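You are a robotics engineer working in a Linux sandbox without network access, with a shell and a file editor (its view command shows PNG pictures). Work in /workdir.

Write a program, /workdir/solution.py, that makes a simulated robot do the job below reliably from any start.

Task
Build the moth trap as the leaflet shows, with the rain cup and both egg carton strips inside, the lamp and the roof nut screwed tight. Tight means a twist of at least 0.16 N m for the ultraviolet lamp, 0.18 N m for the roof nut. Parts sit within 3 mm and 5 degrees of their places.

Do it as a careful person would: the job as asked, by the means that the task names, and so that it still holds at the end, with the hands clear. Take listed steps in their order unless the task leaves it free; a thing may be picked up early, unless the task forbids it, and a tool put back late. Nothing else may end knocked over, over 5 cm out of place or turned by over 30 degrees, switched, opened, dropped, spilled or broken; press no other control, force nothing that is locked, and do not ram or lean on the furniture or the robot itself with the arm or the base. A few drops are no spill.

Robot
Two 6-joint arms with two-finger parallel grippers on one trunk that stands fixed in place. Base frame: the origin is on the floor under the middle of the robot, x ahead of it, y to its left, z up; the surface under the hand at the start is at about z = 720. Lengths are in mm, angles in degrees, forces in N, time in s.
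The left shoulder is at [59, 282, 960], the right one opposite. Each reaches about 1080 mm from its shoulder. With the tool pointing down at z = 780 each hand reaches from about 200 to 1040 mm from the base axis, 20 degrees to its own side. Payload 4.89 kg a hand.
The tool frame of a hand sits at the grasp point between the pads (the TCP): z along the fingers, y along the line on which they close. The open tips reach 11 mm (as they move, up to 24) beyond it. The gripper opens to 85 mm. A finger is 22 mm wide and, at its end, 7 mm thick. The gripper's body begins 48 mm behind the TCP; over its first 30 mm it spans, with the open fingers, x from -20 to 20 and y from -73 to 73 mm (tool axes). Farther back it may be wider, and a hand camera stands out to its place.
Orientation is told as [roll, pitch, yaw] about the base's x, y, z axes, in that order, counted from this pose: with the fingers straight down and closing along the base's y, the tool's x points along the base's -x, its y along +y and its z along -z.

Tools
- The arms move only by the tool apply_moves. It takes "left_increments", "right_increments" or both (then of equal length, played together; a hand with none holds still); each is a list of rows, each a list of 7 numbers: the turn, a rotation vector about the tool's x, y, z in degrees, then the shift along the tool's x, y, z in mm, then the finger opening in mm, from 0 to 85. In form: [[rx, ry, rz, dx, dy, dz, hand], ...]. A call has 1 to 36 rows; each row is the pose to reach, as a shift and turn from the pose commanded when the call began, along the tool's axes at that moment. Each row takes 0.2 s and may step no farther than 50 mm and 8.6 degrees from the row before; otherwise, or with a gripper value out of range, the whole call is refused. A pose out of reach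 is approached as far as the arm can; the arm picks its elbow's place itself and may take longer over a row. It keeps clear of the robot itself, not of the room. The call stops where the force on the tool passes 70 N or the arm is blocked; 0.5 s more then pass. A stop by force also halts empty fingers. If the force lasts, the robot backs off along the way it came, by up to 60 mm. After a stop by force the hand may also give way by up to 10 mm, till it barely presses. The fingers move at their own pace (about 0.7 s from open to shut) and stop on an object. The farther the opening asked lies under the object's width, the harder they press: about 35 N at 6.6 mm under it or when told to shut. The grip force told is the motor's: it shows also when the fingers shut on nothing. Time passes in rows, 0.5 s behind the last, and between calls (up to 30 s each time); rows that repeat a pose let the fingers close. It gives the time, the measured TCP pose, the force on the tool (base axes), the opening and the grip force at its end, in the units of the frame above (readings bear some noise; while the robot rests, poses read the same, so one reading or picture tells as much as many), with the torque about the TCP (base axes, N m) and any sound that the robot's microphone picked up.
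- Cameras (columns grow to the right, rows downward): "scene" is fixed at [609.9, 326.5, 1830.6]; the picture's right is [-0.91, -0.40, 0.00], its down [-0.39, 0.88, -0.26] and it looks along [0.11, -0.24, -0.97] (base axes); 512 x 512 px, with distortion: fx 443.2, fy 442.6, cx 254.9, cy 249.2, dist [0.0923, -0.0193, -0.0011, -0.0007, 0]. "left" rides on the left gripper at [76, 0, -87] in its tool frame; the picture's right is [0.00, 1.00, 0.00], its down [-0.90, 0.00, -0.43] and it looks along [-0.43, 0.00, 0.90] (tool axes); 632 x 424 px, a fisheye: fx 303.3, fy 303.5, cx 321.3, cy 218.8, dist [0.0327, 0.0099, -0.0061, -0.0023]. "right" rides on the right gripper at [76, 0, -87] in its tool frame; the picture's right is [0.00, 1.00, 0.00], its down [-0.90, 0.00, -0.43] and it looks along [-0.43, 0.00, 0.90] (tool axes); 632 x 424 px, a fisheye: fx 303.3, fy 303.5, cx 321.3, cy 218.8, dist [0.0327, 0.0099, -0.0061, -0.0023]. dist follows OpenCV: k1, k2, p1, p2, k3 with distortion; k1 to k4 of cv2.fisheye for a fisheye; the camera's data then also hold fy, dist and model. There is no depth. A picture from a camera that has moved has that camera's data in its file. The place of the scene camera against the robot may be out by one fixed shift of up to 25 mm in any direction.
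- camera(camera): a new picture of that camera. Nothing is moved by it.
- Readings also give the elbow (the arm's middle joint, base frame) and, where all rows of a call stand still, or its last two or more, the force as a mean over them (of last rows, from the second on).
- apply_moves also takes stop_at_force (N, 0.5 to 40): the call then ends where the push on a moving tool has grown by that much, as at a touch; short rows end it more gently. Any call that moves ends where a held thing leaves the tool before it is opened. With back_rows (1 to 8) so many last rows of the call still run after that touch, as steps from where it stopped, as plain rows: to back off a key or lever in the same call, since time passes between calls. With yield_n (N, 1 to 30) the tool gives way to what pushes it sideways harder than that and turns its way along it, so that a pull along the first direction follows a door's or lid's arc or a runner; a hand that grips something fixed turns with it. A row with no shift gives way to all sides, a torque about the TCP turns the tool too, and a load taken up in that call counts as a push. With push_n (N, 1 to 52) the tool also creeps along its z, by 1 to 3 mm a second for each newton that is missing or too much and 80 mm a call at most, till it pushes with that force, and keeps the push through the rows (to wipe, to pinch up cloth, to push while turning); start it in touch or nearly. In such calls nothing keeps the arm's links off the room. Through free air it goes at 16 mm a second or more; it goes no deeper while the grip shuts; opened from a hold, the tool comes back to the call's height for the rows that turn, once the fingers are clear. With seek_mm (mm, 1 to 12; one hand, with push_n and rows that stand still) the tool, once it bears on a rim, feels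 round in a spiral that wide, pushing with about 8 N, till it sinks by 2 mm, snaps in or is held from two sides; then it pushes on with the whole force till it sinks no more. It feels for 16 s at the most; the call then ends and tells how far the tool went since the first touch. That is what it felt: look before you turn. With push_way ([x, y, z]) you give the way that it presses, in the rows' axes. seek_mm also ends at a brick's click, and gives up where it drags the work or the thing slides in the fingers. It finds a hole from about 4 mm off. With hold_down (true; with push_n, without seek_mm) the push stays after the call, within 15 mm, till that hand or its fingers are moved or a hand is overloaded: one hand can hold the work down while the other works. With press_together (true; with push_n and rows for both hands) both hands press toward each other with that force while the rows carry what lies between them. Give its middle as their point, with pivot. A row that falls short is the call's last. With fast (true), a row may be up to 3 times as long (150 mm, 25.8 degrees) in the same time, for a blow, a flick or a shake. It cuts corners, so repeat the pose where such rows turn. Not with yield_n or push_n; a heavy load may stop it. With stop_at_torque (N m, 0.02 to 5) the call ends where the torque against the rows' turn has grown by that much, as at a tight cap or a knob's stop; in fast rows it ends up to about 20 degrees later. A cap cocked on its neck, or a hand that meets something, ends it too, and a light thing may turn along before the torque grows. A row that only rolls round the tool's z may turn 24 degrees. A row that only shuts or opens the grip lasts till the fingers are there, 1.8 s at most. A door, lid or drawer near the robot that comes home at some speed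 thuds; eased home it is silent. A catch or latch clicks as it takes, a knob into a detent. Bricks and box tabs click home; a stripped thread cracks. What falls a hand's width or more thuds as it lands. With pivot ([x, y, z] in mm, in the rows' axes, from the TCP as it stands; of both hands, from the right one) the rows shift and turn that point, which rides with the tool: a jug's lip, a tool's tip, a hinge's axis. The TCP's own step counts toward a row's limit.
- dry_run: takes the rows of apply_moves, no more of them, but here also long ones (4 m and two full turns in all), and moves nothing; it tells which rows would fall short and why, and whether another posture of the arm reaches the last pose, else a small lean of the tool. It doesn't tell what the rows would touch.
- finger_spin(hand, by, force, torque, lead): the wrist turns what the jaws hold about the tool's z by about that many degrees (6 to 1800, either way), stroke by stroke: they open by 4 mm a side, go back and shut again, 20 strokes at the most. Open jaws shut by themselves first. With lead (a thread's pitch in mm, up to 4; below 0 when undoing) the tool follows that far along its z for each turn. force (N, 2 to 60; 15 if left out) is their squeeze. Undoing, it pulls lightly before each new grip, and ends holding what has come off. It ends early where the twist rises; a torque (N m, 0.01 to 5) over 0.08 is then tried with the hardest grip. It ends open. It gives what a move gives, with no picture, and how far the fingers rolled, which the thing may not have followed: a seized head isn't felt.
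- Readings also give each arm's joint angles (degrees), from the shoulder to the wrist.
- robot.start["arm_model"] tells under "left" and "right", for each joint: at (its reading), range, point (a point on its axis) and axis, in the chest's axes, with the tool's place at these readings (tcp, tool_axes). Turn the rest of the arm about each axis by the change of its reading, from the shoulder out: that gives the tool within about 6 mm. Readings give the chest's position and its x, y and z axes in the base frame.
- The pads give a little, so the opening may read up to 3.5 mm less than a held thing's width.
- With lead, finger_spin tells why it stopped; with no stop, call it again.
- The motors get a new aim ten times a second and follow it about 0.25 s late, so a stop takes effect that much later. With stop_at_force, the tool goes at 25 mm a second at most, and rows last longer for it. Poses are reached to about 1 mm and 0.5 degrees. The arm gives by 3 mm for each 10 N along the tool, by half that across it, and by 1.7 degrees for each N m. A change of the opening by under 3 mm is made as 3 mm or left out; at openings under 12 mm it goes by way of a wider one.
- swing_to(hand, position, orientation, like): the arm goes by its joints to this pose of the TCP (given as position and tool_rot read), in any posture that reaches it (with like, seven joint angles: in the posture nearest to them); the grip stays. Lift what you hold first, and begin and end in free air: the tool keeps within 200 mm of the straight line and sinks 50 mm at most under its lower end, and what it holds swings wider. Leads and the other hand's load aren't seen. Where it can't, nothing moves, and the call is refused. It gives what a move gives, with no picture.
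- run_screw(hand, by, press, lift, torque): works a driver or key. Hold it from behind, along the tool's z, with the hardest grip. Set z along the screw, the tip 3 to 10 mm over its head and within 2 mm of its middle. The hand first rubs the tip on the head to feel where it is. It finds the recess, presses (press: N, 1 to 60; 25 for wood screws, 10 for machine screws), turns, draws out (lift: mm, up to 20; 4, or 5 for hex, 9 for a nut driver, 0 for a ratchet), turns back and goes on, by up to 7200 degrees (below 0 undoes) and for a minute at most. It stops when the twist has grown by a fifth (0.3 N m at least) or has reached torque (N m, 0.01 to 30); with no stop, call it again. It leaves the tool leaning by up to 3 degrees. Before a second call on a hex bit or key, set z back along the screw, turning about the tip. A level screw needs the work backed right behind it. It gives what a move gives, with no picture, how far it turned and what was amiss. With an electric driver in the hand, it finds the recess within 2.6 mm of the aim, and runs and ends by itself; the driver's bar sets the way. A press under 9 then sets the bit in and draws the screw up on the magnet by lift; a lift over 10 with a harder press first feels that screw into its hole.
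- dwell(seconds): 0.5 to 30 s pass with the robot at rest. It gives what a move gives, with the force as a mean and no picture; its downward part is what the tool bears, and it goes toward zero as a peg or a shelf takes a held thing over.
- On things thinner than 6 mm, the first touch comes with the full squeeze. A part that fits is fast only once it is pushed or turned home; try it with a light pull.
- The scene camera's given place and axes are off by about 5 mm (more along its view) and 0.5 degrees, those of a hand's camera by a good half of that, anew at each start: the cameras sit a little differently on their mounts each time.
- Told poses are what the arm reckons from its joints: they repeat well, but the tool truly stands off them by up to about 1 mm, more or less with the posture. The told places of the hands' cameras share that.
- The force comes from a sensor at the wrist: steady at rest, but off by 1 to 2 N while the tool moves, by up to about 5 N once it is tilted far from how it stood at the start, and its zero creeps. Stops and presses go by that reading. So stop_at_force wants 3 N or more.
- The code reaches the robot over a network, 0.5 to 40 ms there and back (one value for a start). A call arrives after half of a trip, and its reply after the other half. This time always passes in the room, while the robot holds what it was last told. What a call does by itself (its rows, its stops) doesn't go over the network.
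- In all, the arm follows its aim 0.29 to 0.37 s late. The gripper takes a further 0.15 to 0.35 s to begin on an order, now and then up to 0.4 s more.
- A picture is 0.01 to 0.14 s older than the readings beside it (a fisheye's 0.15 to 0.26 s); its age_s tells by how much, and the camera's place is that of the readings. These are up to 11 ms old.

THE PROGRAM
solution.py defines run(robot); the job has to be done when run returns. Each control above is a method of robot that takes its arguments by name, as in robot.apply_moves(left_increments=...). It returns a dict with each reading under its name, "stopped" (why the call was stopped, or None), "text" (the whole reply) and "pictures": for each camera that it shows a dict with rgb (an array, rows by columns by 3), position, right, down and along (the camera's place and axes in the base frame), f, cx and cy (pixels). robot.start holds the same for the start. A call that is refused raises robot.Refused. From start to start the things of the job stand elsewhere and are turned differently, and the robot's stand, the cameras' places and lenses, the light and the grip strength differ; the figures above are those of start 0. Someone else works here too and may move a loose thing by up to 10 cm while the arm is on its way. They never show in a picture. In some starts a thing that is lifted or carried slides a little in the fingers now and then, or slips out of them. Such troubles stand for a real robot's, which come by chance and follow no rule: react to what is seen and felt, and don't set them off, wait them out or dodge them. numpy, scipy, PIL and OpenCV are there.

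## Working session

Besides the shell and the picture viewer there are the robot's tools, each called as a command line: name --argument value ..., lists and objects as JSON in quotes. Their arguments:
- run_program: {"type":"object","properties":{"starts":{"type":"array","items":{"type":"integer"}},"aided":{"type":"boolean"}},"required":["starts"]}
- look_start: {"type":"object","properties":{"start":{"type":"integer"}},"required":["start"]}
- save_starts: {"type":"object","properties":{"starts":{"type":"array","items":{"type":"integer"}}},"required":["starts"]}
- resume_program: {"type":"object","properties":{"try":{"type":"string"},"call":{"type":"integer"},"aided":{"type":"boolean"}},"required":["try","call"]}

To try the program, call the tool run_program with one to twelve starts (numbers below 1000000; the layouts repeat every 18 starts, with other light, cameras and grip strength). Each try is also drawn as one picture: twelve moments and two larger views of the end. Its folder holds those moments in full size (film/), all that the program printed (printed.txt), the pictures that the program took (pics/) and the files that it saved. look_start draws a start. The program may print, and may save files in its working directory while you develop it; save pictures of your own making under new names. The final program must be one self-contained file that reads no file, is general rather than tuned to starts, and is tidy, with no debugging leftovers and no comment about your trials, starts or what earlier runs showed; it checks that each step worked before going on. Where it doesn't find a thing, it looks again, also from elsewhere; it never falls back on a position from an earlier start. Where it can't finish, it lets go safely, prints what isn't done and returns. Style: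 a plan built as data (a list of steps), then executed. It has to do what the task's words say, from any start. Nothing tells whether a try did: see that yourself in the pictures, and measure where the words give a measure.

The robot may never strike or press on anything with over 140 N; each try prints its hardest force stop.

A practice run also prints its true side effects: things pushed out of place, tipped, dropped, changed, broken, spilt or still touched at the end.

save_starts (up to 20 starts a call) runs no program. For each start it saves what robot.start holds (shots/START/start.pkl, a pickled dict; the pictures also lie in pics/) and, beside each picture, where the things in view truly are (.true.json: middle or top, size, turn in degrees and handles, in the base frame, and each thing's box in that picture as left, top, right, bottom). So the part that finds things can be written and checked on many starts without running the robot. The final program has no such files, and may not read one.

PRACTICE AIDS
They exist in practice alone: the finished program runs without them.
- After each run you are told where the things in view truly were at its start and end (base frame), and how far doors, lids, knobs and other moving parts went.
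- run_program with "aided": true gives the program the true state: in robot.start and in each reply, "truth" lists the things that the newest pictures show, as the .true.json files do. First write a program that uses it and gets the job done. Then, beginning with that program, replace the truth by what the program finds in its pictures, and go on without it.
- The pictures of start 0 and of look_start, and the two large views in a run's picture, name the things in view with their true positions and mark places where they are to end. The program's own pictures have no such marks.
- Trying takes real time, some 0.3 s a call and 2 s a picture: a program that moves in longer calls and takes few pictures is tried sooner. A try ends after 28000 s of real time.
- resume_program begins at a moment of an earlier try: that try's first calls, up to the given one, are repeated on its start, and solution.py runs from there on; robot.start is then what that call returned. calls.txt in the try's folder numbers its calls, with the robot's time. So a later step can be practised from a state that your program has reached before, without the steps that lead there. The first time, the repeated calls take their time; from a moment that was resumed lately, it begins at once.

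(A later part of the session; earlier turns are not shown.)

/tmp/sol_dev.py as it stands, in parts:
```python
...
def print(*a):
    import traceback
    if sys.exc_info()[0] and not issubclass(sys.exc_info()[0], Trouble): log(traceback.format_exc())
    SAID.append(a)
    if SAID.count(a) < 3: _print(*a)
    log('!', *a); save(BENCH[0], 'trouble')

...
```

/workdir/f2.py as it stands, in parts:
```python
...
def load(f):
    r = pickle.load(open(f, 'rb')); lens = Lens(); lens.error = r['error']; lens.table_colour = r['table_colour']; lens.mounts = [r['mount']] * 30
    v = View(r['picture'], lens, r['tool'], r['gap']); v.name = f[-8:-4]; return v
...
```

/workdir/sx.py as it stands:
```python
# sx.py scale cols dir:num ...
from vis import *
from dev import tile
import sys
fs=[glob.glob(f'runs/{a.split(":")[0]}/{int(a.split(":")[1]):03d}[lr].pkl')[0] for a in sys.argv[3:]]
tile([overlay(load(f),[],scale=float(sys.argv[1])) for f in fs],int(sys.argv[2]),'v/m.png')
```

run_program --starts '[1,3,6,7,16,14,10,17,0,4]' --aided true

```text
start 1: the program ran to its end; ended at 910 s after 391 calls; force stops 0; side effects: none; picture: runs/059_start1/film.png
truly, at the start (base frame, mm): moth trap tub middle [921.0, -117.0, 757.0], turned 92.0 degrees; egg carton strip middle [882.0, -370.0, 740.0], turned -74.0 degrees; egg carton strip middle [736.0, -341.0, 740.0], turned 117.0 degrees; rain cup middle [627.0, -355.0, 737.0], turned -87.0 degrees; funnel lid middle [836.0, 225.0, 748.0], turned 94.0 degrees; vane middle [677.0, 291.0, 774.0], turned -94.0 degrees; vane middle [674.0, 249.0, 774.0], turned -94.0 degrees; vane middle [672.0, 208.0, 774.0], turned -94.0 degrees; vane middle [669.0, 166.0, 774.0], turned -94.0 degrees; rain roof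 middle [686.0, -113.0, 730.0], turned 120.0 degrees; ultraviolet lamp middle [665.0, 114.0, 793.0], turned -94.0 degrees; roof nut middle [752.0, -448.0, 728.0], turned 49.0 degrees; vane rack middle [671.0, 202.0, 732.0], turned -94.0 degrees
truly, at the end (base frame, mm): moth trap tub middle [686.0, -42.0, 757.0], turned 88.0 degrees; rain cup middle [686.0, -41.0, 741.0], turned -61.0 degrees; funnel lid middle [687.0, -42.0, 796.0], turned 88.0 degrees; vane middle [677.0, 291.0, 774.0], turned -94.0 degrees; vane middle [674.0, 249.0, 774.0], turned -94.0 degrees; vane middle [672.0, 208.0, 774.0], turned -94.0 degrees; vane middle [669.0, 166.0, 774.0], turned -94.0 degrees; rain roof middle [686.0, -42.0, 914.0], turned 119.0 degrees; ultraviolet lamp middle [687.0, -42.0, 873.0], turned -93.0 degrees; roof nut middle [687.0, -42.0, 932.0], turned 65.0 degrees
far tub 960
far funnel lid [1077.  259.]
no spot rain roof
inject the roof nut is not where it was
inject the egg carton strip is not where it was
drag only
press the funnel lid on: the funnel lid has moved out of reach
press the funnel lid on: the funnel lid slipped out of the fingers

start 3: the program ran to its end; ended at 900 s after 386 calls; force stops 0; side effects: none; picture: runs/059_start3/film.png
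truly, at the start (base frame, mm): moth trap tub middle [893.0, -29.0, 757.0], turned 21.0 degrees; egg carton strip middle [738.0, -120.0, 740.0], turned -85.0 degrees; egg carton strip middle [744.0, -420.0, 740.0], turned 132.0 degrees; rain cup middle [880.0, -449.0, 737.0], turned 152.0 degrees; funnel lid middle [896.0, 374.0, 748.0], turned -67.0 degrees; vane middle [694.0, 369.0, 774.0], turned -87.0 degrees; vane middle [696.0, 327.0, 774.0], turned -87.0 degrees; vane middle [698.0, 285.0, 774.0], turned -87.0 degrees; vane middle [701.0, 243.0, 774.0], turned -87.0 degrees; rain roof middle [925.0, -283.0, 730.0], turned -179.0 degrees; ultraviolet lamp middle [704.0, 191.0, 793.0], turned -87.0 degrees; roof nut middle [804.0, -219.0, 728.0], turned -125.0 degrees; vane rack middle [699.0, 279.0, 732.0], turned -87.0 degrees
truly, at the end (base frame, mm): moth trap tub middle [745.0, 49.0, 757.0], turned -3.0 degrees; egg carton strip middle [745.0, 101.0, 744.0], turned 177.0 degrees; egg carton strip middle [741.0, 1.0, 744.0], turned -3.0 degrees; rain cup middle [744.0, 50.0, 741.0], turned 149.0 degrees; funnel lid middle [745.0, 49.0, 796.0], turned -93.0 degrees; vane middle [694.0, 369.0, 774.0], turned -87.0 degrees; vane middle [696.0, 327.0, 774.0], turned -87.0 degrees; vane middle [698.0, 285.0, 774.0], turned -87.0 degrees; vane middle [701.0, 243.0, 774.0], turned -87.0 degrees; rain roof middle [745.0, 49.0, 914.0], turned -155.0 degrees; ultraviolet lamp middle [745.0, 49.0, 873.0], turned -117.0 degrees; roof nut middle [745.0, 49.0, 932.0], turned -145.0 degrees; vane rack middle [699.0, 279.0, 732.0], turned -87.0 degrees
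far tub 970
far funnel lid [1089.  366.]
inject the rain roof is not where it was
inject the roof nut is not where it was
inject the egg carton strip is not where it was
drag only
press the funnel lid on: the funnel lid is not where it was

start 6: the program ran to its end; ended at 811 s after 394 calls; force stops 0; side effects: none; picture: runs/059_start6/film.png
truly, at the start (base frame, mm): moth trap tub middle [941.0, 82.0, 757.0], turned 169.0 degrees; egg carton strip middle [659.0, 3.0, 740.0], turned 142.0 degrees; egg carton strip middle [838.0, -313.0, 740.0], turned -154.0 degrees; rain cup middle [632.0, -314.0, 737.0], turned -72.0 degrees; funnel lid middle [904.0, 360.0, 748.0], turned -76.0 degrees; vane middle [681.0, 355.0, 774.0], turned -104.0 degrees; vane middle [671.0, 314.0, 774.0], turned -104.0 degrees; vane middle [660.0, 273.0, 774.0], turned -104.0 degrees; vane middle [650.0, 232.0, 774.0], turned -104.0 degrees; rain roof middle [916.0, -164.0, 730.0], turned -11.0 degrees; ultraviolet lamp middle [637.0, 182.0, 793.0], turned -104.0 degrees; roof nut middle [697.0, -433.0, 728.0], turned 18.0 degrees; vane rack middle [659.0, 267.0, 732.0], turned -104.0 degrees
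truly, at the end (base frame, mm): moth trap tub middle [717.0, 5.0, 757.0], turned 169.0 degrees; egg carton strip middle [727.0, 54.0, 744.0], turned 169.0 degrees; egg carton strip middle [709.0, -44.0, 744.0], turned -11.0 degrees; rain cup middle [717.0, 4.0, 741.0], turned -53.0 degrees; funnel lid middle [718.0, 5.0, 796.0], turned -101.0 degrees; vane middle [681.0, 355.0, 774.0], turned -104.0 degrees; vane middle [671.0, 314.0, 774.0], turned -104.0 degrees; vane middle [660.0, 273.0, 774.0], turned -104.0 degrees; vane middle [650.0, 232.0, 774.0], turned -104.0 degrees; rain roof middle [1077.0, -259.0, 730.0], turned -13.0 degrees; ultraviolet lamp middle [718.0, 5.0, 873.0], turned -110.0 degrees; roof nut middle [697.0, -433.0, 728.0], turned 18.0 degrees; vane rack middle [659.0, 267.0, 732.0], turned -104.0 degrees
inject the tub is not where it was
no spot funnel lid
far rain roof [1077. -259.]
inject the roof nut is not where it was
inject the egg carton strip is not where it was
put the roof on: the ultraviolet lamp is not where it was
put the roof on: the ultraviolet lamp is not where it was
FAILED put the roof on

start 7: the program ran to its end; ended at 936 s after 377 calls; force stops 0; side effects: none; picture: runs/059_start7/film.png
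truly, at the start (base frame, mm): moth trap tub middle [901.0, 98.0, 757.0], turned -151.0 degrees; egg carton strip middle [935.0, -345.0, 740.0], turned -88.0 degrees; egg carton strip middle [696.0, -82.0, 740.0], turned 109.0 degrees; rain cup middle [732.0, -357.0, 737.0], turned 0.0 degrees; funnel lid middle [944.0, 412.0, 748.0], turned 73.0 degrees; vane middle [726.0, 455.0, 774.0], turned -84.0 degrees; vane middle [730.0, 413.0, 774.0], turned -84.0 degrees; vane middle [735.0, 371.0, 774.0], turned -84.0 degrees; vane middle [740.0, 330.0, 774.0], turned -84.0 degrees; rain roof middle [845.0, -129.0, 730.0], turned -89.0 degrees; ultraviolet lamp middle [746.0, 278.0, 793.0], turned -84.0 degrees; roof nut middle [837.0, -263.0, 728.0], turned 13.0 degrees; vane rack middle [736.0, 365.0, 732.0], turned -84.0 degrees
truly, at the end (base frame, mm): moth trap tub middle [731.0, 19.0, 757.0], turned 171.0 degrees; egg carton strip middle [740.0, 66.0, 744.0], turned 171.0 degrees; rain cup middle [731.0, 19.0, 741.0], turned 15.0 degrees; funnel lid middle [731.0, 19.0, 796.0], turned 81.0 degrees; vane middle [726.0, 455.0, 774.0], turned -84.0 degrees; vane middle [730.0, 413.0, 774.0], turned -84.0 degrees; vane middle [735.0, 371.0, 774.0], turned -84.0 degrees; vane middle [740.0, 330.0, 774.0], turned -84.0 degrees; rain roof middle [732.0, 19.0, 914.0], turned -100.0 degrees; ultraviolet lamp middle [731.0, 19.0, 873.0], turned -123.0 degrees; roof nut middle [731.0, 19.0, 932.0], turned 16.0 degrees; vane rack middle [736.0, 365.0, 732.0], turned -84.0 degrees
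far tub 1000
no spot funnel lid
inject the rain roof slipped out of the fingers
inject the roof nut is not where it was
inject the egg carton strip is not where it was
drag only

start 16: the program ran to its end; ended at 698 s after 349 calls; force stops 0; side effects: none; picture: runs/059_start16/film.png
truly, at the start (base frame, mm): moth trap tub middle [909.0, 115.0, 757.0], turned -31.0 degrees; egg carton strip middle [655.0, 46.0, 740.0], turned -161.0 degrees; egg carton strip middle [686.0, -259.0, 740.0], turned 88.0 degrees; rain cup middle [706.0, -360.0, 737.0], turned -4.0 degrees; funnel lid middle [899.0, 423.0, 748.0], turned -14.0 degrees; vane middle [663.0, 356.0, 774.0], turned -89.0 degrees; vane middle [664.0, 314.0, 774.0], turned -89.0 degrees; vane middle [665.0, 272.0, 774.0], turned -89.0 degrees; vane middle [666.0, 230.0, 774.0], turned -89.0 degrees; rain roof middle [862.0, -125.0, 730.0], turned -87.0 degrees; ultraviolet lamp middle [667.0, 178.0, 793.0], turned -89.0 degrees; roof nut middle [868.0, -283.0, 728.0], turned -158.0 degrees; vane rack middle [665.0, 266.0, 732.0], turned -89.0 degrees
truly, at the end (base frame, mm): moth trap tub middle [716.0, -10.0, 757.0], turned -46.0 degrees; egg carton strip middle [680.0, -44.0, 744.0], turned 134.0 degrees; egg carton strip middle [754.0, 25.0, 744.0], turned 134.0 degrees; rain cup middle [717.0, -10.0, 741.0], turned 13.0 degrees; funnel lid middle [717.0, -10.0, 796.0], turned -46.0 degrees; vane middle [663.0, 356.0, 774.0], turned -89.0 degrees; vane middle [664.0, 314.0, 774.0], turned -89.0 degrees; vane middle [665.0, 272.0, 774.0], turned -89.0 degrees; vane middle [666.0, 230.0, 774.0], turned -89.0 degrees; rain roof middle [1078.0, -260.0, 730.0],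 turned -88.0 degrees; ultraviolet lamp middle [717.0, -10.0, 873.0], turned -98.0 degrees; roof nut middle [868.0, -283.0, 728.0], turned -158.0 degrees; vane rack middle [665.0, 266.0, 732.0], turned -89.0 degrees
no spot tub
no spot funnel lid
far rain roof [1077. -259.]
inject the roof nut is not where it was
inject the egg carton strip is not where it was
drag only
lay egg carton strip 1 in its fence: the egg carton strip slipped out of the fingers
put the roof on: the ultraviolet lamp is not where it was
put the roof on: the ultraviolet lamp is not where it was
FAILED put the roof on

start 14: the program ran to its end; ended at 316 s after 165 calls; force stops 0; side effects: none; picture: runs/059_start14/film.png
truly, at the start (base frame, mm): moth trap tub middle [841.0, 78.0, 757.0], turned 154.0 degrees; egg carton strip middle [663.0, 123.0, 740.0], turned -99.0 degrees; egg carton strip middle [764.0, -351.0, 740.0], turned 145.0 degrees; rain cup middle [681.0, -121.0, 737.0], turned 144.0 degrees; funnel lid middle [995.0, 425.0, 748.0], turned -113.0 degrees; vane middle [768.0, 516.0, 774.0], turned -107.0 degrees; vane middle [756.0, 476.0, 774.0], turned -107.0 degrees; vane middle [743.0, 436.0, 774.0], turned -107.0 degrees; vane middle [730.0, 396.0, 774.0], turned -107.0 degrees; rain roof middle [876.0, -156.0, 730.0], turned -104.0 degrees; ultraviolet lamp middle [715.0, 346.0, 793.0], turned -107.0 degrees; roof nut middle [899.0, -292.0, 728.0], turned 163.0 degrees; vane rack middle [741.0, 430.0, 732.0], turned -107.0 degrees
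truly, at the end (base frame, mm): moth trap tub middle [803.0, -33.0, 757.0], turned 139.0 degrees; egg carton strip middle [663.0, 123.0, 740.0], turned -99.0 degrees; egg carton strip middle [764.0, -351.0, 740.0], turned 145.0 degrees; rain cup middle [681.0, -121.0, 737.0], turned 144.0 degrees; funnel lid middle [995.0, 425.0, 748.0], turned -113.0 degrees; vane middle [768.0, 516.0, 774.0], turned -107.0 degrees; vane middle [756.0, 476.0, 774.0], turned -107.0 degrees; vane middle [743.0, 436.0, 774.0], turned -107.0 degrees; vane middle [730.0, 396.0, 774.0], turned -107.0 degrees; rain roof middle [1021.0, -51.0, 730.0], turned -104.0 degrees; ultraviolet lamp middle [715.0, 346.0, 793.0], turned -107.0 degrees; roof nut middle [899.0, -292.0, 728.0], turned 163.0 degrees; vane rack middle [741.0, 430.0, 732.0], turned -107.0 degrees
no spot funnel lid
far rain roof [1022.  -51.]
inject the roof nut is not where it was
inject the egg carton strip is not where it was
drag only
set the rain cup on its peg: the fingers do not get round the rain cup
set the rain cup on its peg: the fingers do not get round the rain cup
FAILED set the rain cup on its peg

start 10: the program ran to its end; ended at 870 s after 342 calls; force stops 0; side effects: none; picture: runs/059_start10/film.png
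truly, at the start (base frame, mm): moth trap tub middle [817.0, 61.0, 757.0], turned -157.0 degrees; egg carton strip middle [636.0, 35.0, 740.0], turned -72.0 degrees; egg carton strip middle [774.0, -390.0, 740.0], turned -2.0 degrees; rain cup middle [642.0, -282.0, 737.0], turned 83.0 degrees; funnel lid middle [969.0, 347.0, 748.0], turned 131.0 degrees; vane middle [700.0, 420.0, 774.0], turned -108.0 degrees; vane middle [687.0, 380.0, 774.0], turned -108.0 degrees; vane middle [674.0, 340.0, 774.0], turned -108.0 degrees; vane middle [661.0, 300.0, 774.0], turned -108.0 degrees; rain roof middle [810.0, -180.0, 730.0], turned -90.0 degrees; ultraviolet lamp middle [646.0, 250.0, 793.0], turned -108.0 degrees; roof nut middle [663.0, -175.0, 728.0], turned -57.0 degrees; vane rack middle [672.0, 334.0, 732.0], turned -108.0 degrees
truly, at the end (base frame, mm): moth trap tub middle [747.0, 49.0, 757.0], turned -176.0 degrees; egg carton strip middle [751.0, 0.0, 744.0], turned 4.0 degrees; egg carton strip middle [744.0, 98.0, 744.0], turned -176.0 degrees; rain cup middle [747.0, 50.0, 741.0], turned 86.0 degrees; funnel lid middle [748.0, 50.0, 796.0], turned 94.0 degrees; vane middle [700.0, 420.0, 774.0], turned -108.0 degrees; vane middle [687.0, 380.0, 774.0], turned -108.0 degrees; vane middle [674.0, 340.0, 774.0], turned -108.0 degrees; vane middle [661.0, 300.0, 774.0], turned -108.0 degrees; rain roof middle [748.0, 49.0, 914.0], turned -92.0 degrees; ultraviolet lamp middle [748.0, 50.0, 873.0], turned -132.0 degrees; roof nut middle [748.0, 50.0, 932.0], turned -73.0 degrees; vane rack middle [672.0, 334.0, 732.0], turned -108.0 degrees
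far funnel lid [1077.  259.]
no spot rain roof
inject the roof nut is not where it was
inject the egg carton strip is not where it was
drag only
press the funnel lid on: the funnel lid is not where it was

start 17: the program ran to its end; ended at 816 s after 328 calls; force stops 0; side effects: none; picture: runs/059_start17/film.png
truly, at the start (base frame, mm): moth trap tub middle [829.0, 29.0, 757.0], turned -167.0 degrees; egg carton strip middle [665.0, -143.0, 740.0], turned 96.0 degrees; egg carton strip middle [727.0, -425.0, 740.0], turned 66.0 degrees; rain cup middle [636.0, -318.0, 737.0], turned -24.0 degrees; funnel lid middle [945.0, 256.0, 748.0], turned -1.0 degrees; vane middle [689.0, 435.0, 774.0], turned -64.0 degrees; vane middle [708.0, 397.0, 774.0], turned -64.0 degrees; vane middle [726.0, 360.0, 774.0], turned -64.0 degrees; vane middle [745.0, 322.0, 774.0], turned -64.0 degrees; rain roof middle [832.0, -194.0, 730.0], turned -13.0 degrees; ultraviolet lamp middle [768.0, 276.0, 793.0], turned -64.0 degrees; roof nut middle [894.0, -432.0, 728.0], turned -6.0 degrees; vane rack middle [729.0, 354.0, 732.0], turned -64.0 degrees
truly, at the end (base frame, mm): moth trap tub middle [745.0, 50.0, 757.0], turned -154.0 degrees; egg carton strip middle [768.0, 4.0, 744.0], turned 26.0 degrees; egg carton strip middle [724.0, 94.0, 744.0], turned 26.0 degrees; rain cup middle [745.0, 50.0, 741.0], turned 1.0 degrees; funnel lid middle [745.0, 50.0, 796.0], turned -64.0 degrees; vane middle [689.0, 435.0, 774.0], turned -64.0 degrees; vane middle [708.0, 397.0, 774.0], turned -64.0 degrees; vane middle [726.0, 360.0, 774.0], turned -64.0 degrees; vane middle [745.0, 322.0, 774.0], turned -64.0 degrees; rain roof middle [745.0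, 50.0, 914.0], turned 7.0 degrees; ultraviolet lamp middle [745.0, 50.0, 873.0], turned -95.0 degrees; roof nut middle [745.0, 50.0, 932.0], turned -5.0 degrees; vane rack middle [729.0, 354.0, 732.0], turned -64.0 degrees
no spot funnel lid
inject the rain roof slipped out of the fingers
inject the roof nut is not where it was
inject the egg carton strip is not where it was
drag only
lay egg carton strip 1 in its fence: the egg carton strip slipped out of the fingers

start 0: the program ran to its end; ended at 953 s after 402 calls; force stops 0; side effects: none; picture: runs/059_start0/film.png
truly, at the start (base frame, mm): moth trap tub middle [901.0, 143.0, 757.0], turned 57.0 degrees; egg carton strip middle [726.0, 158.0, 740.0], turned -110.0 degrees; egg carton strip middle [986.0, -271.0, 740.0], turned 92.0 degrees; rain cup middle [678.0, -334.0, 737.0], turned -7.0 degrees; funnel lid middle [906.0, 423.0, 748.0], turned -10.0 degrees; vane middle [722.0, 514.0, 774.0], turned -97.0 degrees; vane middle [718.0, 472.0, 774.0], turned -97.0 degrees; vane middle [713.0, 430.0, 774.0], turned -97.0 degrees; vane middle [708.0, 389.0, 774.0], turned -97.0 degrees; rain roof middle [780.0, -104.0, 730.0], turned -88.0 degrees; ultraviolet lamp middle [702.0, 337.0, 793.0], turned -97.0 degrees; roof nut middle [855.0, -316.0, 728.0], turned 81.0 degrees; vane rack middle [712.0, 424.0, 732.0], turned -97.0 degrees
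truly, at the end (base frame, mm): moth trap tub middle [762.0, 64.0, 757.0], turned 51.0 degrees; egg carton strip middle [801.0, 33.0, 744.0], turned -129.0 degrees; rain cup middle [762.0, 64.0, 741.0], turned 14.0 degrees; funnel lid middle [762.0, 64.0, 796.0], turned -39.0 degrees; vane middle [722.0, 514.0, 774.0], turned -97.0 degrees; vane middle [718.0, 472.0, 774.0], turned -97.0 degrees; vane middle [713.0, 430.0, 774.0], turned -97.0 degrees; vane middle [708.0, 389.0, 774.0], turned -97.0 degrees; rain roof middle [762.0, 64.0, 914.0], turned -72.0 degrees; ultraviolet lamp middle [762.0, 64.0, 873.0], turned -131.0 degrees; roof nut middle [762.0, 64.0, 932.0], turned 83.0 degrees; vane rack middle [712.0, 424.0, 732.0], turned -97.0 degrees
no spot tub
no spot funnel lid
far rain roof [1022.  -51.]
inject the roof nut is not where it was
inject the egg carton strip is not where it was
drag only
bring the tub within reach: the tub is not where it was
lay egg carton strip 1 in its fence: the egg carton strip slipped out of the fingers
put the roof on: the rain roof has moved out of reach

start 4: the program ran to its end; ended at 807 s after 418 calls; force stops 0; side effects: none; picture: runs/059_start4/film.png
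truly, at the start (base frame, mm): moth trap tub middle [858.0, 44.0, 757.0], turned -76.0 degrees; egg carton strip middle [638.0, 21.0, 740.0], turned 120.0 degrees; egg carton strip middle [655.0, -315.0, 740.0], turned -177.0 degrees; rain cup middle [571.0, -429.0, 737.0], turned 153.0 degrees; funnel lid middle [888.0, 371.0, 748.0], turned 85.0 degrees; vane middle [669.0, 321.0, 774.0], turned -111.0 degrees; vane middle [654.0, 281.0, 774.0], turned -111.0 degrees; vane middle [639.0, 242.0, 774.0], turned -111.0 degrees; vane middle [624.0, 203.0, 774.0], turned -111.0 degrees; rain roof middle [832.0, -194.0, 730.0], turned 160.0 degrees; ultraviolet lamp middle [606.0, 154.0, 793.0], turned -111.0 degrees; roof nut middle [651.0, -250.0, 728.0], turned 139.0 degrees; vane rack middle [637.0, 236.0, 732.0], turned -111.0 degrees
truly, at the end (base frame, mm): moth trap tub middle [717.0, 4.0, 757.0], turned -78.0 degrees; egg carton strip middle [766.0, 15.0, 744.0], turned 101.0 degrees; egg carton strip middle [668.0, -5.0, 744.0], turned -79.0 degrees; rain cup middle [717.0, 4.0, 741.0], turned -166.0 degrees; funnel lid middle [717.0, 4.0, 796.0], turned 102.0 degrees; vane middle [669.0, 321.0, 774.0], turned -111.0 degrees; vane middle [654.0, 281.0, 774.0], turned -111.0 degrees; vane middle [639.0, 242.0, 774.0], turned -111.0 degrees; vane middle [624.0, 203.0, 774.0], turned -111.0 degrees; rain roof middle [1077.0, -259.0, 730.0], turned 157.0 degrees; ultraviolet lamp middle [717.0, 4.0, 873.0], turned -123.0 degrees; roof nut middle [651.0, -250.0, 728.0], turned 139.0 degrees; vane rack middle [637.0, 236.0, 732.0], turned -111.0 degrees
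no spot tub
far funnel lid [1084.  312.]
far rain roof [1077. -259.]
inject the roof nut is not where it was
inject the egg carton strip is not where it was
drag only
press the funnel lid on: the funnel lid has moved out of reach
put the roof on: the ultraviolet lamp is not where it was
put the roof on: the ultraviolet lamp is not where it was
FAILED put the roof on
```

```bash
cd /workdir; cat lg.sh ev.sh; for s in 6 16 4; do echo == $s; n=$(grep -n "lamp is not where" runs/059_start$s/log.txt | head -1 | cut -d: -f1); sed -n $((n-9)),$((n))p runs/059_start$s/log.txt | cut -c1-190; done; echo == 14; n=$(grep -n "do not get round" runs/059_start14/log.txt | head -1 | cut -d: -f1); sed -n $((n-12)),$((n))p runs/059_start14/log.txt | cut -c1-330
```

```text
#!/bin/bash
# lg.sh dir from to
awk -v a=$2 -v b=$3 '/^#/{n=substr($1,2)+0} n>=a && n<=b' /workdir/runs/$1/log.txt | grep -v "fit detect" | sed -E 's/ +/ /g; s/\[ /[/g; s/ \]/]/g; s/apply_ \{.(left|right)_increments.: ./\1 /; s/-0\.0([],])/0\1/g; s/0\.0([],])/0\1/g; s/, /,/g; s/ \+-\[.*//' | cut -c1-${4:-230}
#!/bin/bash
# ev.sh dir [from to] : event lines, repeats dropped
/workdir/lg.sh $1 ${2:-0} ${3:-9999} 260 | awk '/^#/{n=$1} /^!|^=====.*trouble/{k=$0; sub(/ [0-9]+s$/,"",k); if(!(k in s)){s[k]=1; print n, $0}}' | grep -v 'truth\|=====' | cut -c1-${4:-150}
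== 6
#270 t570 finger {'hand': 'left', 'by': 1080, 'force': 20, 'torque': 0.24, 'lead': 3} -> p[717.4   4.6 907.7] rot[ -0.1  -0.1 -19.6] F[ 0.5 -0.4  0. ] T[0.04 0.06 0.01] gap41.3 gf0.1 fingers
#271 t571 apply_ {'left_increments': '2r [0.0, 0.0, 0.0, 0.0, 0.0, 0.0, 44.8]'} -> p[717.4   4.6 907.7] rot[ -0.1  -0.1 -19.6] F[ 0.4 -0.2 -0.1] T[0.03 0.06 0.01] gap45.1 gf0.0 
#272 t573 apply_ {'left_increments': '7r [0.0, 0.0, 0.0, -0.1, -0.1, -42.0, 44.8]'} -> p[717.5   4.6 949.3] rot[ -0.1  -0.1 -19.6] F[-0.4 -0.3 -0.2] T[ 0.04 -0.06 -0.01] gap45.1 gf0.0 
===== ultraviolet lamp state 272
#273 t574 apply_ {'left_increments': '3r [0.0, 0.0, 0.0, -0.1, -0.1, -70.7, 44.8]'} -> p[ 717.4    4.7 1020.8] rot[ -0.1  -0.1 -19.5] F[ 0.3 -0.1 -0.4] T[0.01 0.04 0.01] gap45.1 gf0.1 
#274 t578 apply_ {'left_increments': '14r [-0.1, 0.1, -19.5, 389.1, 387.6, -0.6, 44.8]'} -> p[ 479.9  500.  1018.6] rot[-0.1  0.   0. ] F[ 0.4 -0.6 -0.2] T[0.09 0.04 0.  ] gap45.1 gf0.1 
#275 t579 apply_ {'right_increments': '2r [0.0, 0.0, 0.0, 0.0, 0.0, -6.0, 85.0]'} -> p[ 479.4 -499.5 1029.2] rot[-0.1  0.1  0. ] F[-0.4  0.4 -0.5] T[-0.06 -0.08 -0.01] gap85.1 gf0.1 
#276 t582 apply_ {'right_increments': '15r [-2.8, -16.0, -19.2, -327.9, 537.8, -1.3, 85.0]'} -> p[ 806.7   38.1 1027.9] rot[  0.2 -15.8  19.2] F[-0.9 -1.3  0.6] T[ 0.17 -0.11  0.06] gap85.1 
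#277 look 277r
! put the roof on: the ultraviolet lamp is not where it was
== 16
#258 t478 apply_ {'right_increments': '4r [-0.0, -0.0, 24.0, 0.0, 0.0, 0.0, 20.0]', 'push_n': 6} -> p[716.2  -8.8 913.8] rot[  -0.3   -0.1 -105.9] F[-2.7 -0.2  5.6] T[-0.08 -0.22  0.02] gap2
#259 t543 finger {'hand': 'right', 'by': 1080, 'force': 20, 'torque': 0.24, 'lead': 3} -> p[716.4  -8.6 906.8] rot[  -0.2   -0.2 -126.3] F[-0.5  1.   0.2] T[-0.13 -0.07 -0.01] gap41.2 gf0.1 
#260 t565 finger {'hand': 'right', 'by': 1080, 'force': 20, 'torque': 0.24, 'lead': 3} -> p[716.4  -8.3 906.8] rot[ 0.1  0.6 22.6] F[-0.2  1.   0. ] T[-0.13 -0.04 -0.01] gap41.2 gf0.1 finger
#261 t566 apply_ {'right_increments': '2r [0.0, 0.0, 0.0, 0.0, 0.0, 0.0, 44.7]'} -> p[716.4  -8.3 906.8] rot[ 0.1  0.6 22.6] F[ 0.1  0.7 -0.2] T[-0.09 -0.01 -0.02] gap45.2 gf0.0 
#262 t568 apply_ {'right_increments': '7r [0.0, 0.0, 0.0, 0.4, 0.1, -42.0, 44.7]'} -> p[716.4  -8.4 948.4] rot[ 0.1  0.6 22.6] F[ 0.2  1.  -0.4] T[-0.12  0.02 -0.03] gap45.2 gf0.0 
===== ultraviolet lamp state 262
#263 t570 apply_ {'right_increments': '3r [0.0, 0.0, 0.0, 0.8, 0.1, -80.6, 85.0]'} -> p[ 716.1   -8.3 1029.5] rot[ 0.1  0.5 22.6] F[ 0.2  1.3 -0.5] T[-0.17  0.01 -0.04] gap85.2 gf0.1 
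#264 t572 apply_ {'right_increments': '5r [1.3, -16.5, 8.5, -95.7, -14.1, -0.4, 85.0]'} -> p[ 810.    14.7 1028.6] rot[  0.1 -16.   13.8] F[-0.3  0.5 -0.3] T[-0.04 -0.12 -0.02] gap85.2 gf0.1
#265 look 265r
! put the roof on: the ultraviolet lamp is not where it was
== 4
#293 t567 finger {'hand': 'left', 'by': 1080, 'force': 20, 'torque': 0.24, 'lead': 3} -> p[718.2   3.9 904.8] rot[-0.5  0.1 34.1] F[-0.7 -0.7  0. ] T[ 0.1  -0.1  -0.01] gap41.3 gf0.1 fingers
#294 t568 apply_ {'left_increments': '2r [0.0, 0.0, 0.0, 0.0, 0.0, 0.0, 44.8]'} -> p[718.2   3.9 904.8] rot[-0.5  0.1 34.1] F[-0.7 -0.8  0.1] T[ 0.12 -0.09  0.  ] gap45.1 gf0.2 
#295 t570 apply_ {'left_increments': '7r [0.0, 0.0, 0.0, 0.1, -0.4, -42.0, 44.8]'} -> p[718.3   3.9 946.6] rot[-0.5  0.1 34.1] F[-0.6 -0.9 -0.6] T[ 0.14 -0.09 -0.03] gap45.1 gf0.0 
===== ultraviolet lamp state 295
#296 t572 apply_ {'left_increments': '3r [0.0, 0.0, 0.0, 0.1, -0.6, -73.4, 44.8]'} -> p[ 717.7    4.  1019.9] rot[-0.5  0.1 34.1] F[-0.8 -1.3 -0.2] T[ 0.19 -0.11 -0.01] gap45.1 gf0.0 
#297 t575 apply_ {'left_increments': '14r [-0.5, 0.1, 34.1, -81.2, 544.0, -5.0, 44.8]'} -> p[ 478.9  499.1 1019.4] rot[-0.2 -0.1  0.3] F[-0.2 -1.5 -0.8] T[ 0.23 -0.04 -0.01] gap45.1 gf0.0 
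#298 t577 apply_ {'right_increments': '2r [0.0, 0.0, 0.0, 0.0, -0.0, -7.8, 85.0]'} -> p[ 481.  -500.3 1028.5] rot[-0.2  0.2  0.2] F[-0.8 -1.2 -0.4] T[ 0.16 -0.13 -0.03] gap84.8 gf0.1 
#299 t580 apply_ {'right_increments': '15r [-2.1, -16.1, -13.8, -332.7, 527.6, -3.0, 85.0]'} -> p[ 811.5   28.4 1029. ] rot[ -0.2 -15.8  14.3] F[-1.  -1.4  1.2] T[ 0.15 -0.11  0.03] gap84.8 
#300 look 300r
! put the roof on: the ultraviolet lamp is not where it was
== 14
#81 look 081l
     fit find_f2 fences s0.31/73 at [775.6  20.2 719.3] yaw 48.7 d[ 0.  -0.2  0.  -0.  -0.  -0. ]
     fit find_f2 fences s0.53/122 at [775.7  20.  719.3] yaw 139.2 d[-0.5  0.1  0.  -0.   0.   0.4]
#82 t178 apply_ {'left_increments': '5r [-0.1, 0.1, -30.4, -141.2, -111.4, 2.0, 85.0]'} -> p[ 748.7 -159.2  867. ] rot[  0.1  -0.2 -29.6] F[-0.2 -0.1  0. ] T[-0.01 -0.03 -0.01] gap84.8 gf0.2 
#83 look 083l
#84 t180 apply_ {'left_increments': '3r [0.1, 0.2, 0.1, 77.1, -0.6, -0.3, 52.0]'} -> p[ 682.1 -120.8  867.2] rot[  0.1  -0.2 -29.6] F[ 0.1 -0.1 -0.1] T[ 0.03  0.01 -0.02] gap52.1 gf0.1 
#85 t183 apply_ {'left_increments': '9r [0.1, 0.2, 0.1, 0.5, -1.2, 77.4, 52.0]', 'stop_at_force': 12} -> p[ 681.2 -121.3  789.4] rot[  0.    0.3 -29.6] F[-0.2  0.3  0.3] T[-0.04 -0.03  0.  ] gap52.1 gf0.0 
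#86 look 086l
     fit refine1 cup s0.90/73 at [ 681.6 -121.5  719.1] yaw 0.3 d[ 0.2  0.1  0.1  0.   0.  -0. ]
     fit refine2 cup s0.91/137 at [ 681.5 -121.5  719.2] yaw 0.6 d[0.1 0.1 0.2 0.  0.  0.3]
#87 t185 apply_ {'left_increments': '2r [-0.0, -0.3, 0.1, -0.3, -0.0, -0.6, 52.0]'} -> p[ 681.1 -121.4  790.3] rot[  0.1  -0.2 -30.1] F[ 0.1 -0.3 -0.1] T[ 0.05  0.02 -0.01] gap52.1 gf0.1 
#88 t187 apply_ {'left_increments': '12r [0.1, 0.2, -0.4, -0.3, 0.0, 32.3, 52.0]', 'stop_at_force': 6} -> p[ 681.7 -121.9  768.4] rot[  0.3  -0.3 -29.5] F[-0.4  0.2  0.2] T[-0.02 -0.06 -0.02] gap52.1 gf0.0 stopped in row 10 (left hand): the force on the tool changed by as much as was asked; the commanded pose now lies on the row
! set the rain cup on its peg: the fingers do not get round the rain cup
```

```bash
cd /workdir && for s in 1 7 17; do echo == $s; n=$(grep -n "\(lid\|roof\) slipped" runs/059_start$s/log.txt | head -1 | cut -d: -f1); sed -n $((n-7)),$((n))p runs/059_start$s/log.txt | cut -c1-250; done; echo == nut; n=$(grep -n "inject the roof nut" runs/059_start0/log.txt | head -1 | cut -d: -f1); sed -n $((n-7)),$((n))p runs/059_start0/log.txt | cut -c1-190;  n=$(grep -n "inject the egg" runs/059_start0/log.txt | head -1 | cut -d: -f1); sed -n $((n-7)),$((n))p runs/059_start0/log.txt | cut -c1-190
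```

```text
== 1
     fit refine2 lid s0.92/562 at [895.9 261.4 719.8] yaw -29.9 d[-0.1  0.1  0.2  0.  -0.  -0. ]
#244 t422 apply_ {'left_increments': '2r [0.3, 0.0, -0.3, 0.1, -0.4, -0.5, 52.0]'} -> p[896.  261.6 820.9] rot[ -0.1   0.4 -30.2] F[-0.2  1.2 -0.5] T[-0.16 -0.04  0.  ] gap52.1 gf0.1 
#245 t426 apply_ {'left_increments': '12r [-0.1, -0.4, -0.3, -0.3, -0.2, 31.9, 52.0]', 'stop_at_force': 6} -> p[896.2 261.4 789.5] rot[ -0.1  -0.1 -29.8] F[-0.4  0.5 -0.1] T[-0.05 -0.07  0.01] gap52.1 gf0.0 
#246 t428 apply_ {'left_increments': '2r [0.0, 0.0, 0.0, 0.0, 0.0, 0.0, 24.0]'} -> p[896.1 261.4 789.6] rot[ -0.1  -0.1 -29.8] F[-1.7  0.3  1.7] T[ 0.03 -0.06  0.02] gap31.9 gf35.3 
#247 look 247l
     fit shut_o1 lid s0.83/189 at [895.9 261.4 719.5] yaw -29.8 d[-0.   0.  -0.3 -0.  -0.  -0. ]
#248 t430 apply_ {'left_increments': '7r [0.0, 0.0, 0.0, -0.1, -0.1, -30.0, 24.0]', 'stop_at_force': 40} -> p[896.1 261.4 818.8] rot[ -0.1  -0.1 -29.8] F[-0.4 -0.1 -0.3] T[ 0.01 -0.08 -0.02] gap21.6 gf0.1 stopped in row 7 (left hand): the held thing 
! press the funnel lid on: the funnel lid slipped out of the fingers
== 7
#47 t107 apply_ {'right_increments': '2r [0.1, -0.2, -0.0, -1.4, 0.2, 1.1, 54.0]'} -> p[ 839.1 -129.9  782.4] rot[  0.1 -31.8  16.8] F[-0.1  1.3  0.2] T[-0.21  0.02 -0.1 ] gap54.0 gf0.1 
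#48 t110 apply_ {'right_increments': '12r [0.1, -0.2, -0.0, 17.0, -0.4, 27.2, 54.0]', 'stop_at_force': 6} -> p[ 839.1 -130.2  750.6] rot[ -0.2 -32.2  16.9] F[0.6 0.6 0.5] T[-0.13  0.12 -0.02] gap54.0 gf0.1 
#49 t113 apply_ {'right_increments': '2r [0.0, 0.0, 0.0, 0.0, 0.0, 0.0, 27.0]'} -> p[ 839.  -130.3  750.6] rot[ -0.2 -32.2  16.9] F[0.4 0.3 0.8] T[-0.1   0.14  0.01] gap32.8 gf16.7 
#50 look 050r
     fit shut_o1 roof s0.86/115 at [ 845.2 -128.6  720.5] yaw 1.8 d[ 0.   0.   0.5  0.   0.  -0. ]
#51 t115 apply_ {'right_increments': '5r [0.0, 0.0, 0.0, -10.7, -0.1, -16.9, 27.0]', 'stop_at_force': 40} -> p[ 839.1 -130.3  770.1] rot[ -0.2 -32.2  16.9] F[-0.2  0.3 -1.7] T[-0.08 -0.06 -0.05] gap32.8 gf16.4 
#52 t116 apply_ {'right_increments': '4r [0.0, 0.0, 0.0, -38.6, -0.2, -61.4, 27.0]'} -> p[ 839.2 -130.4  843.4] rot[ -0.2 -32.2  16.9] F[ 0.2  1.2 -0.2] T[-0.18  0.03 -0.11] gap26.0 gf0.1 stopped in row 4 (right hand): the held thing left the tool; t
! inject the rain roof slipped out of the fingers
== 17
     fit refine2 roof s0.82/175 at [ 832.  -194.7  719.9] yaw 2.7 d[0.9 0.4 0.  0.  0.  2.1]
#30 t73 apply_ {'right_increments': '2r [0.0, 0.0, 0.0, -0.2, 0.4, 0.5, 54.0]'} -> p[ 825.1 -195.2  782.6] rot[  0.  -32.    0.6] F[-0.2 -0.2  1.6] T[0.07 0.11 0.07] gap54.1 gf0.0 
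#31 t76 apply_ {'right_increments': '12r [0.0, 0.0, 0.0, 16.7, 0.4, 27.7, 54.0]', 'stop_at_force': 6} -> p[ 825.8 -194.6  749.7] rot[  0.  -32.    0.6] F[ 0.2 -0.2  1.3] T[0.05 0.14 0.06] gap54.1 gf0.0 
#32 t79 apply_ {'right_increments': '2r [0.0, 0.0, 0.0, 0.0, 0.0, 0.0, 27.0]'} -> p[ 825.8 -194.6  749.7] rot[  0.  -32.    0.6] F[-0.1 -0.4  1.3] T[0.09 0.1  0.07] gap33.3 gf19.4 
#33 look 033r
     fit shut_o1 roof s0.70/94 at [ 832.  -194.5  720.5] yaw 0.6 d[ 0.  -0.   0.6 -0.   0.  -0. ]
#34 t80 apply_ {'right_increments': '5r [0.0, 0.0, 0.0, -10.6, 0.0, -17.0, 27.0]', 'stop_at_force': 40} -> p[ 825.4 -194.   770.1] rot[  0.  -32.    0.6] F[0.3 0.6 0.6] T[-0.03  0.1   0.01] gap26.5 gf0.0 stopped in row 5 (right hand): the held thing 
! inject the rain roof slipped out of the fingers
== nut
! FAR rain roof [1021.59  -50.88  719.96]
! truth [('roof', [1021.0, -52.0, 749.0], -92.0, 6)]
! far rain roof [1022.  -51.]
===== trouble state 41
#42 t97 apply_ {'right_increments': '3r [0.0, 0.0, 0.0, -29.6, 0.0, -47.1, 85.0]'} -> p[1015.7  -52.1  859.1] rot[  0.  -32.2  14.8] F[ 0.6 -0.7 -0.9] T[ 0.17 -0.09  0.05] gap85.1 gf0.0 
#43 t100 apply_ {'right_increments': '7r [8.6, -7.8, 11.9, 94.4, -241.5, -60.0, 85.0]'} -> p[ 969.  -314.2  860.3] rot[  0.  -39.8   0.3] F[ 0.4 -0.9 -0.5] T[ 0.16 -0.13  0.07] gap85.1 gf0.0
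#44 look 044r
! inject the roof nut is not where it was
===== locate state 51
     fit find_s3 nut s0.92/151 at [ 855.1 -315.5  719.9] yaw 0.1 d[-0.1 -0.1 -0.   0.  -0.   0. ]
! locate roof nut True  [ 855.1 -315.5  727.9] tilt 0 4s
! truth [('nut', [855.0, -316.0, 728.0], 81.0, 0)]
#52 t118 apply_ {'right_increments': '14r [-18.4, -28.5, -63.2, -56.0, 210.9, -0.6, 85.0]'} -> p[1068.4 -270.3  918.4] rot[  0.3 -31.8   2. ] F[ 0.3 -0.8 -1. ] T[ 0.16 -0.17  0.03] gap85.1 g
#53 t119 apply_ {'right_increments': '2r [0.3, -0.2, 0.1, 13.0, 0.8, 30.0, 85.0]'} -> p[1074.  -268.6  886.9] rot[ -0.2 -32.1   1.8] F[ 0.5 -0.5 -0.5] T[ 0.1  -0.09  0.03] gap85.1 gf0.0 
#54 look 054r
! inject the egg carton strip is not where it was
```

```bash
cd /workdir && python sx.py 0.7 3 059_start6:277 059_start0:44 059_start14:86 && python -c "
import pickle
for n in ('081l','083l','086l'):
    print(n,[(t['name'],t['centre']) for t in pickle.load(open(f'runs/059_start14/{n}.pkl','rb'))['truth'] if 'tub' in t['name']])"
```

```text
081l [('moth trap tub', [776.0, 20.0, 757.0])]
083l [('moth trap tub', [776.0, 20.0, 757.0])]
086l [('moth trap tub', [802.0, -33.0, 757.0])]
```

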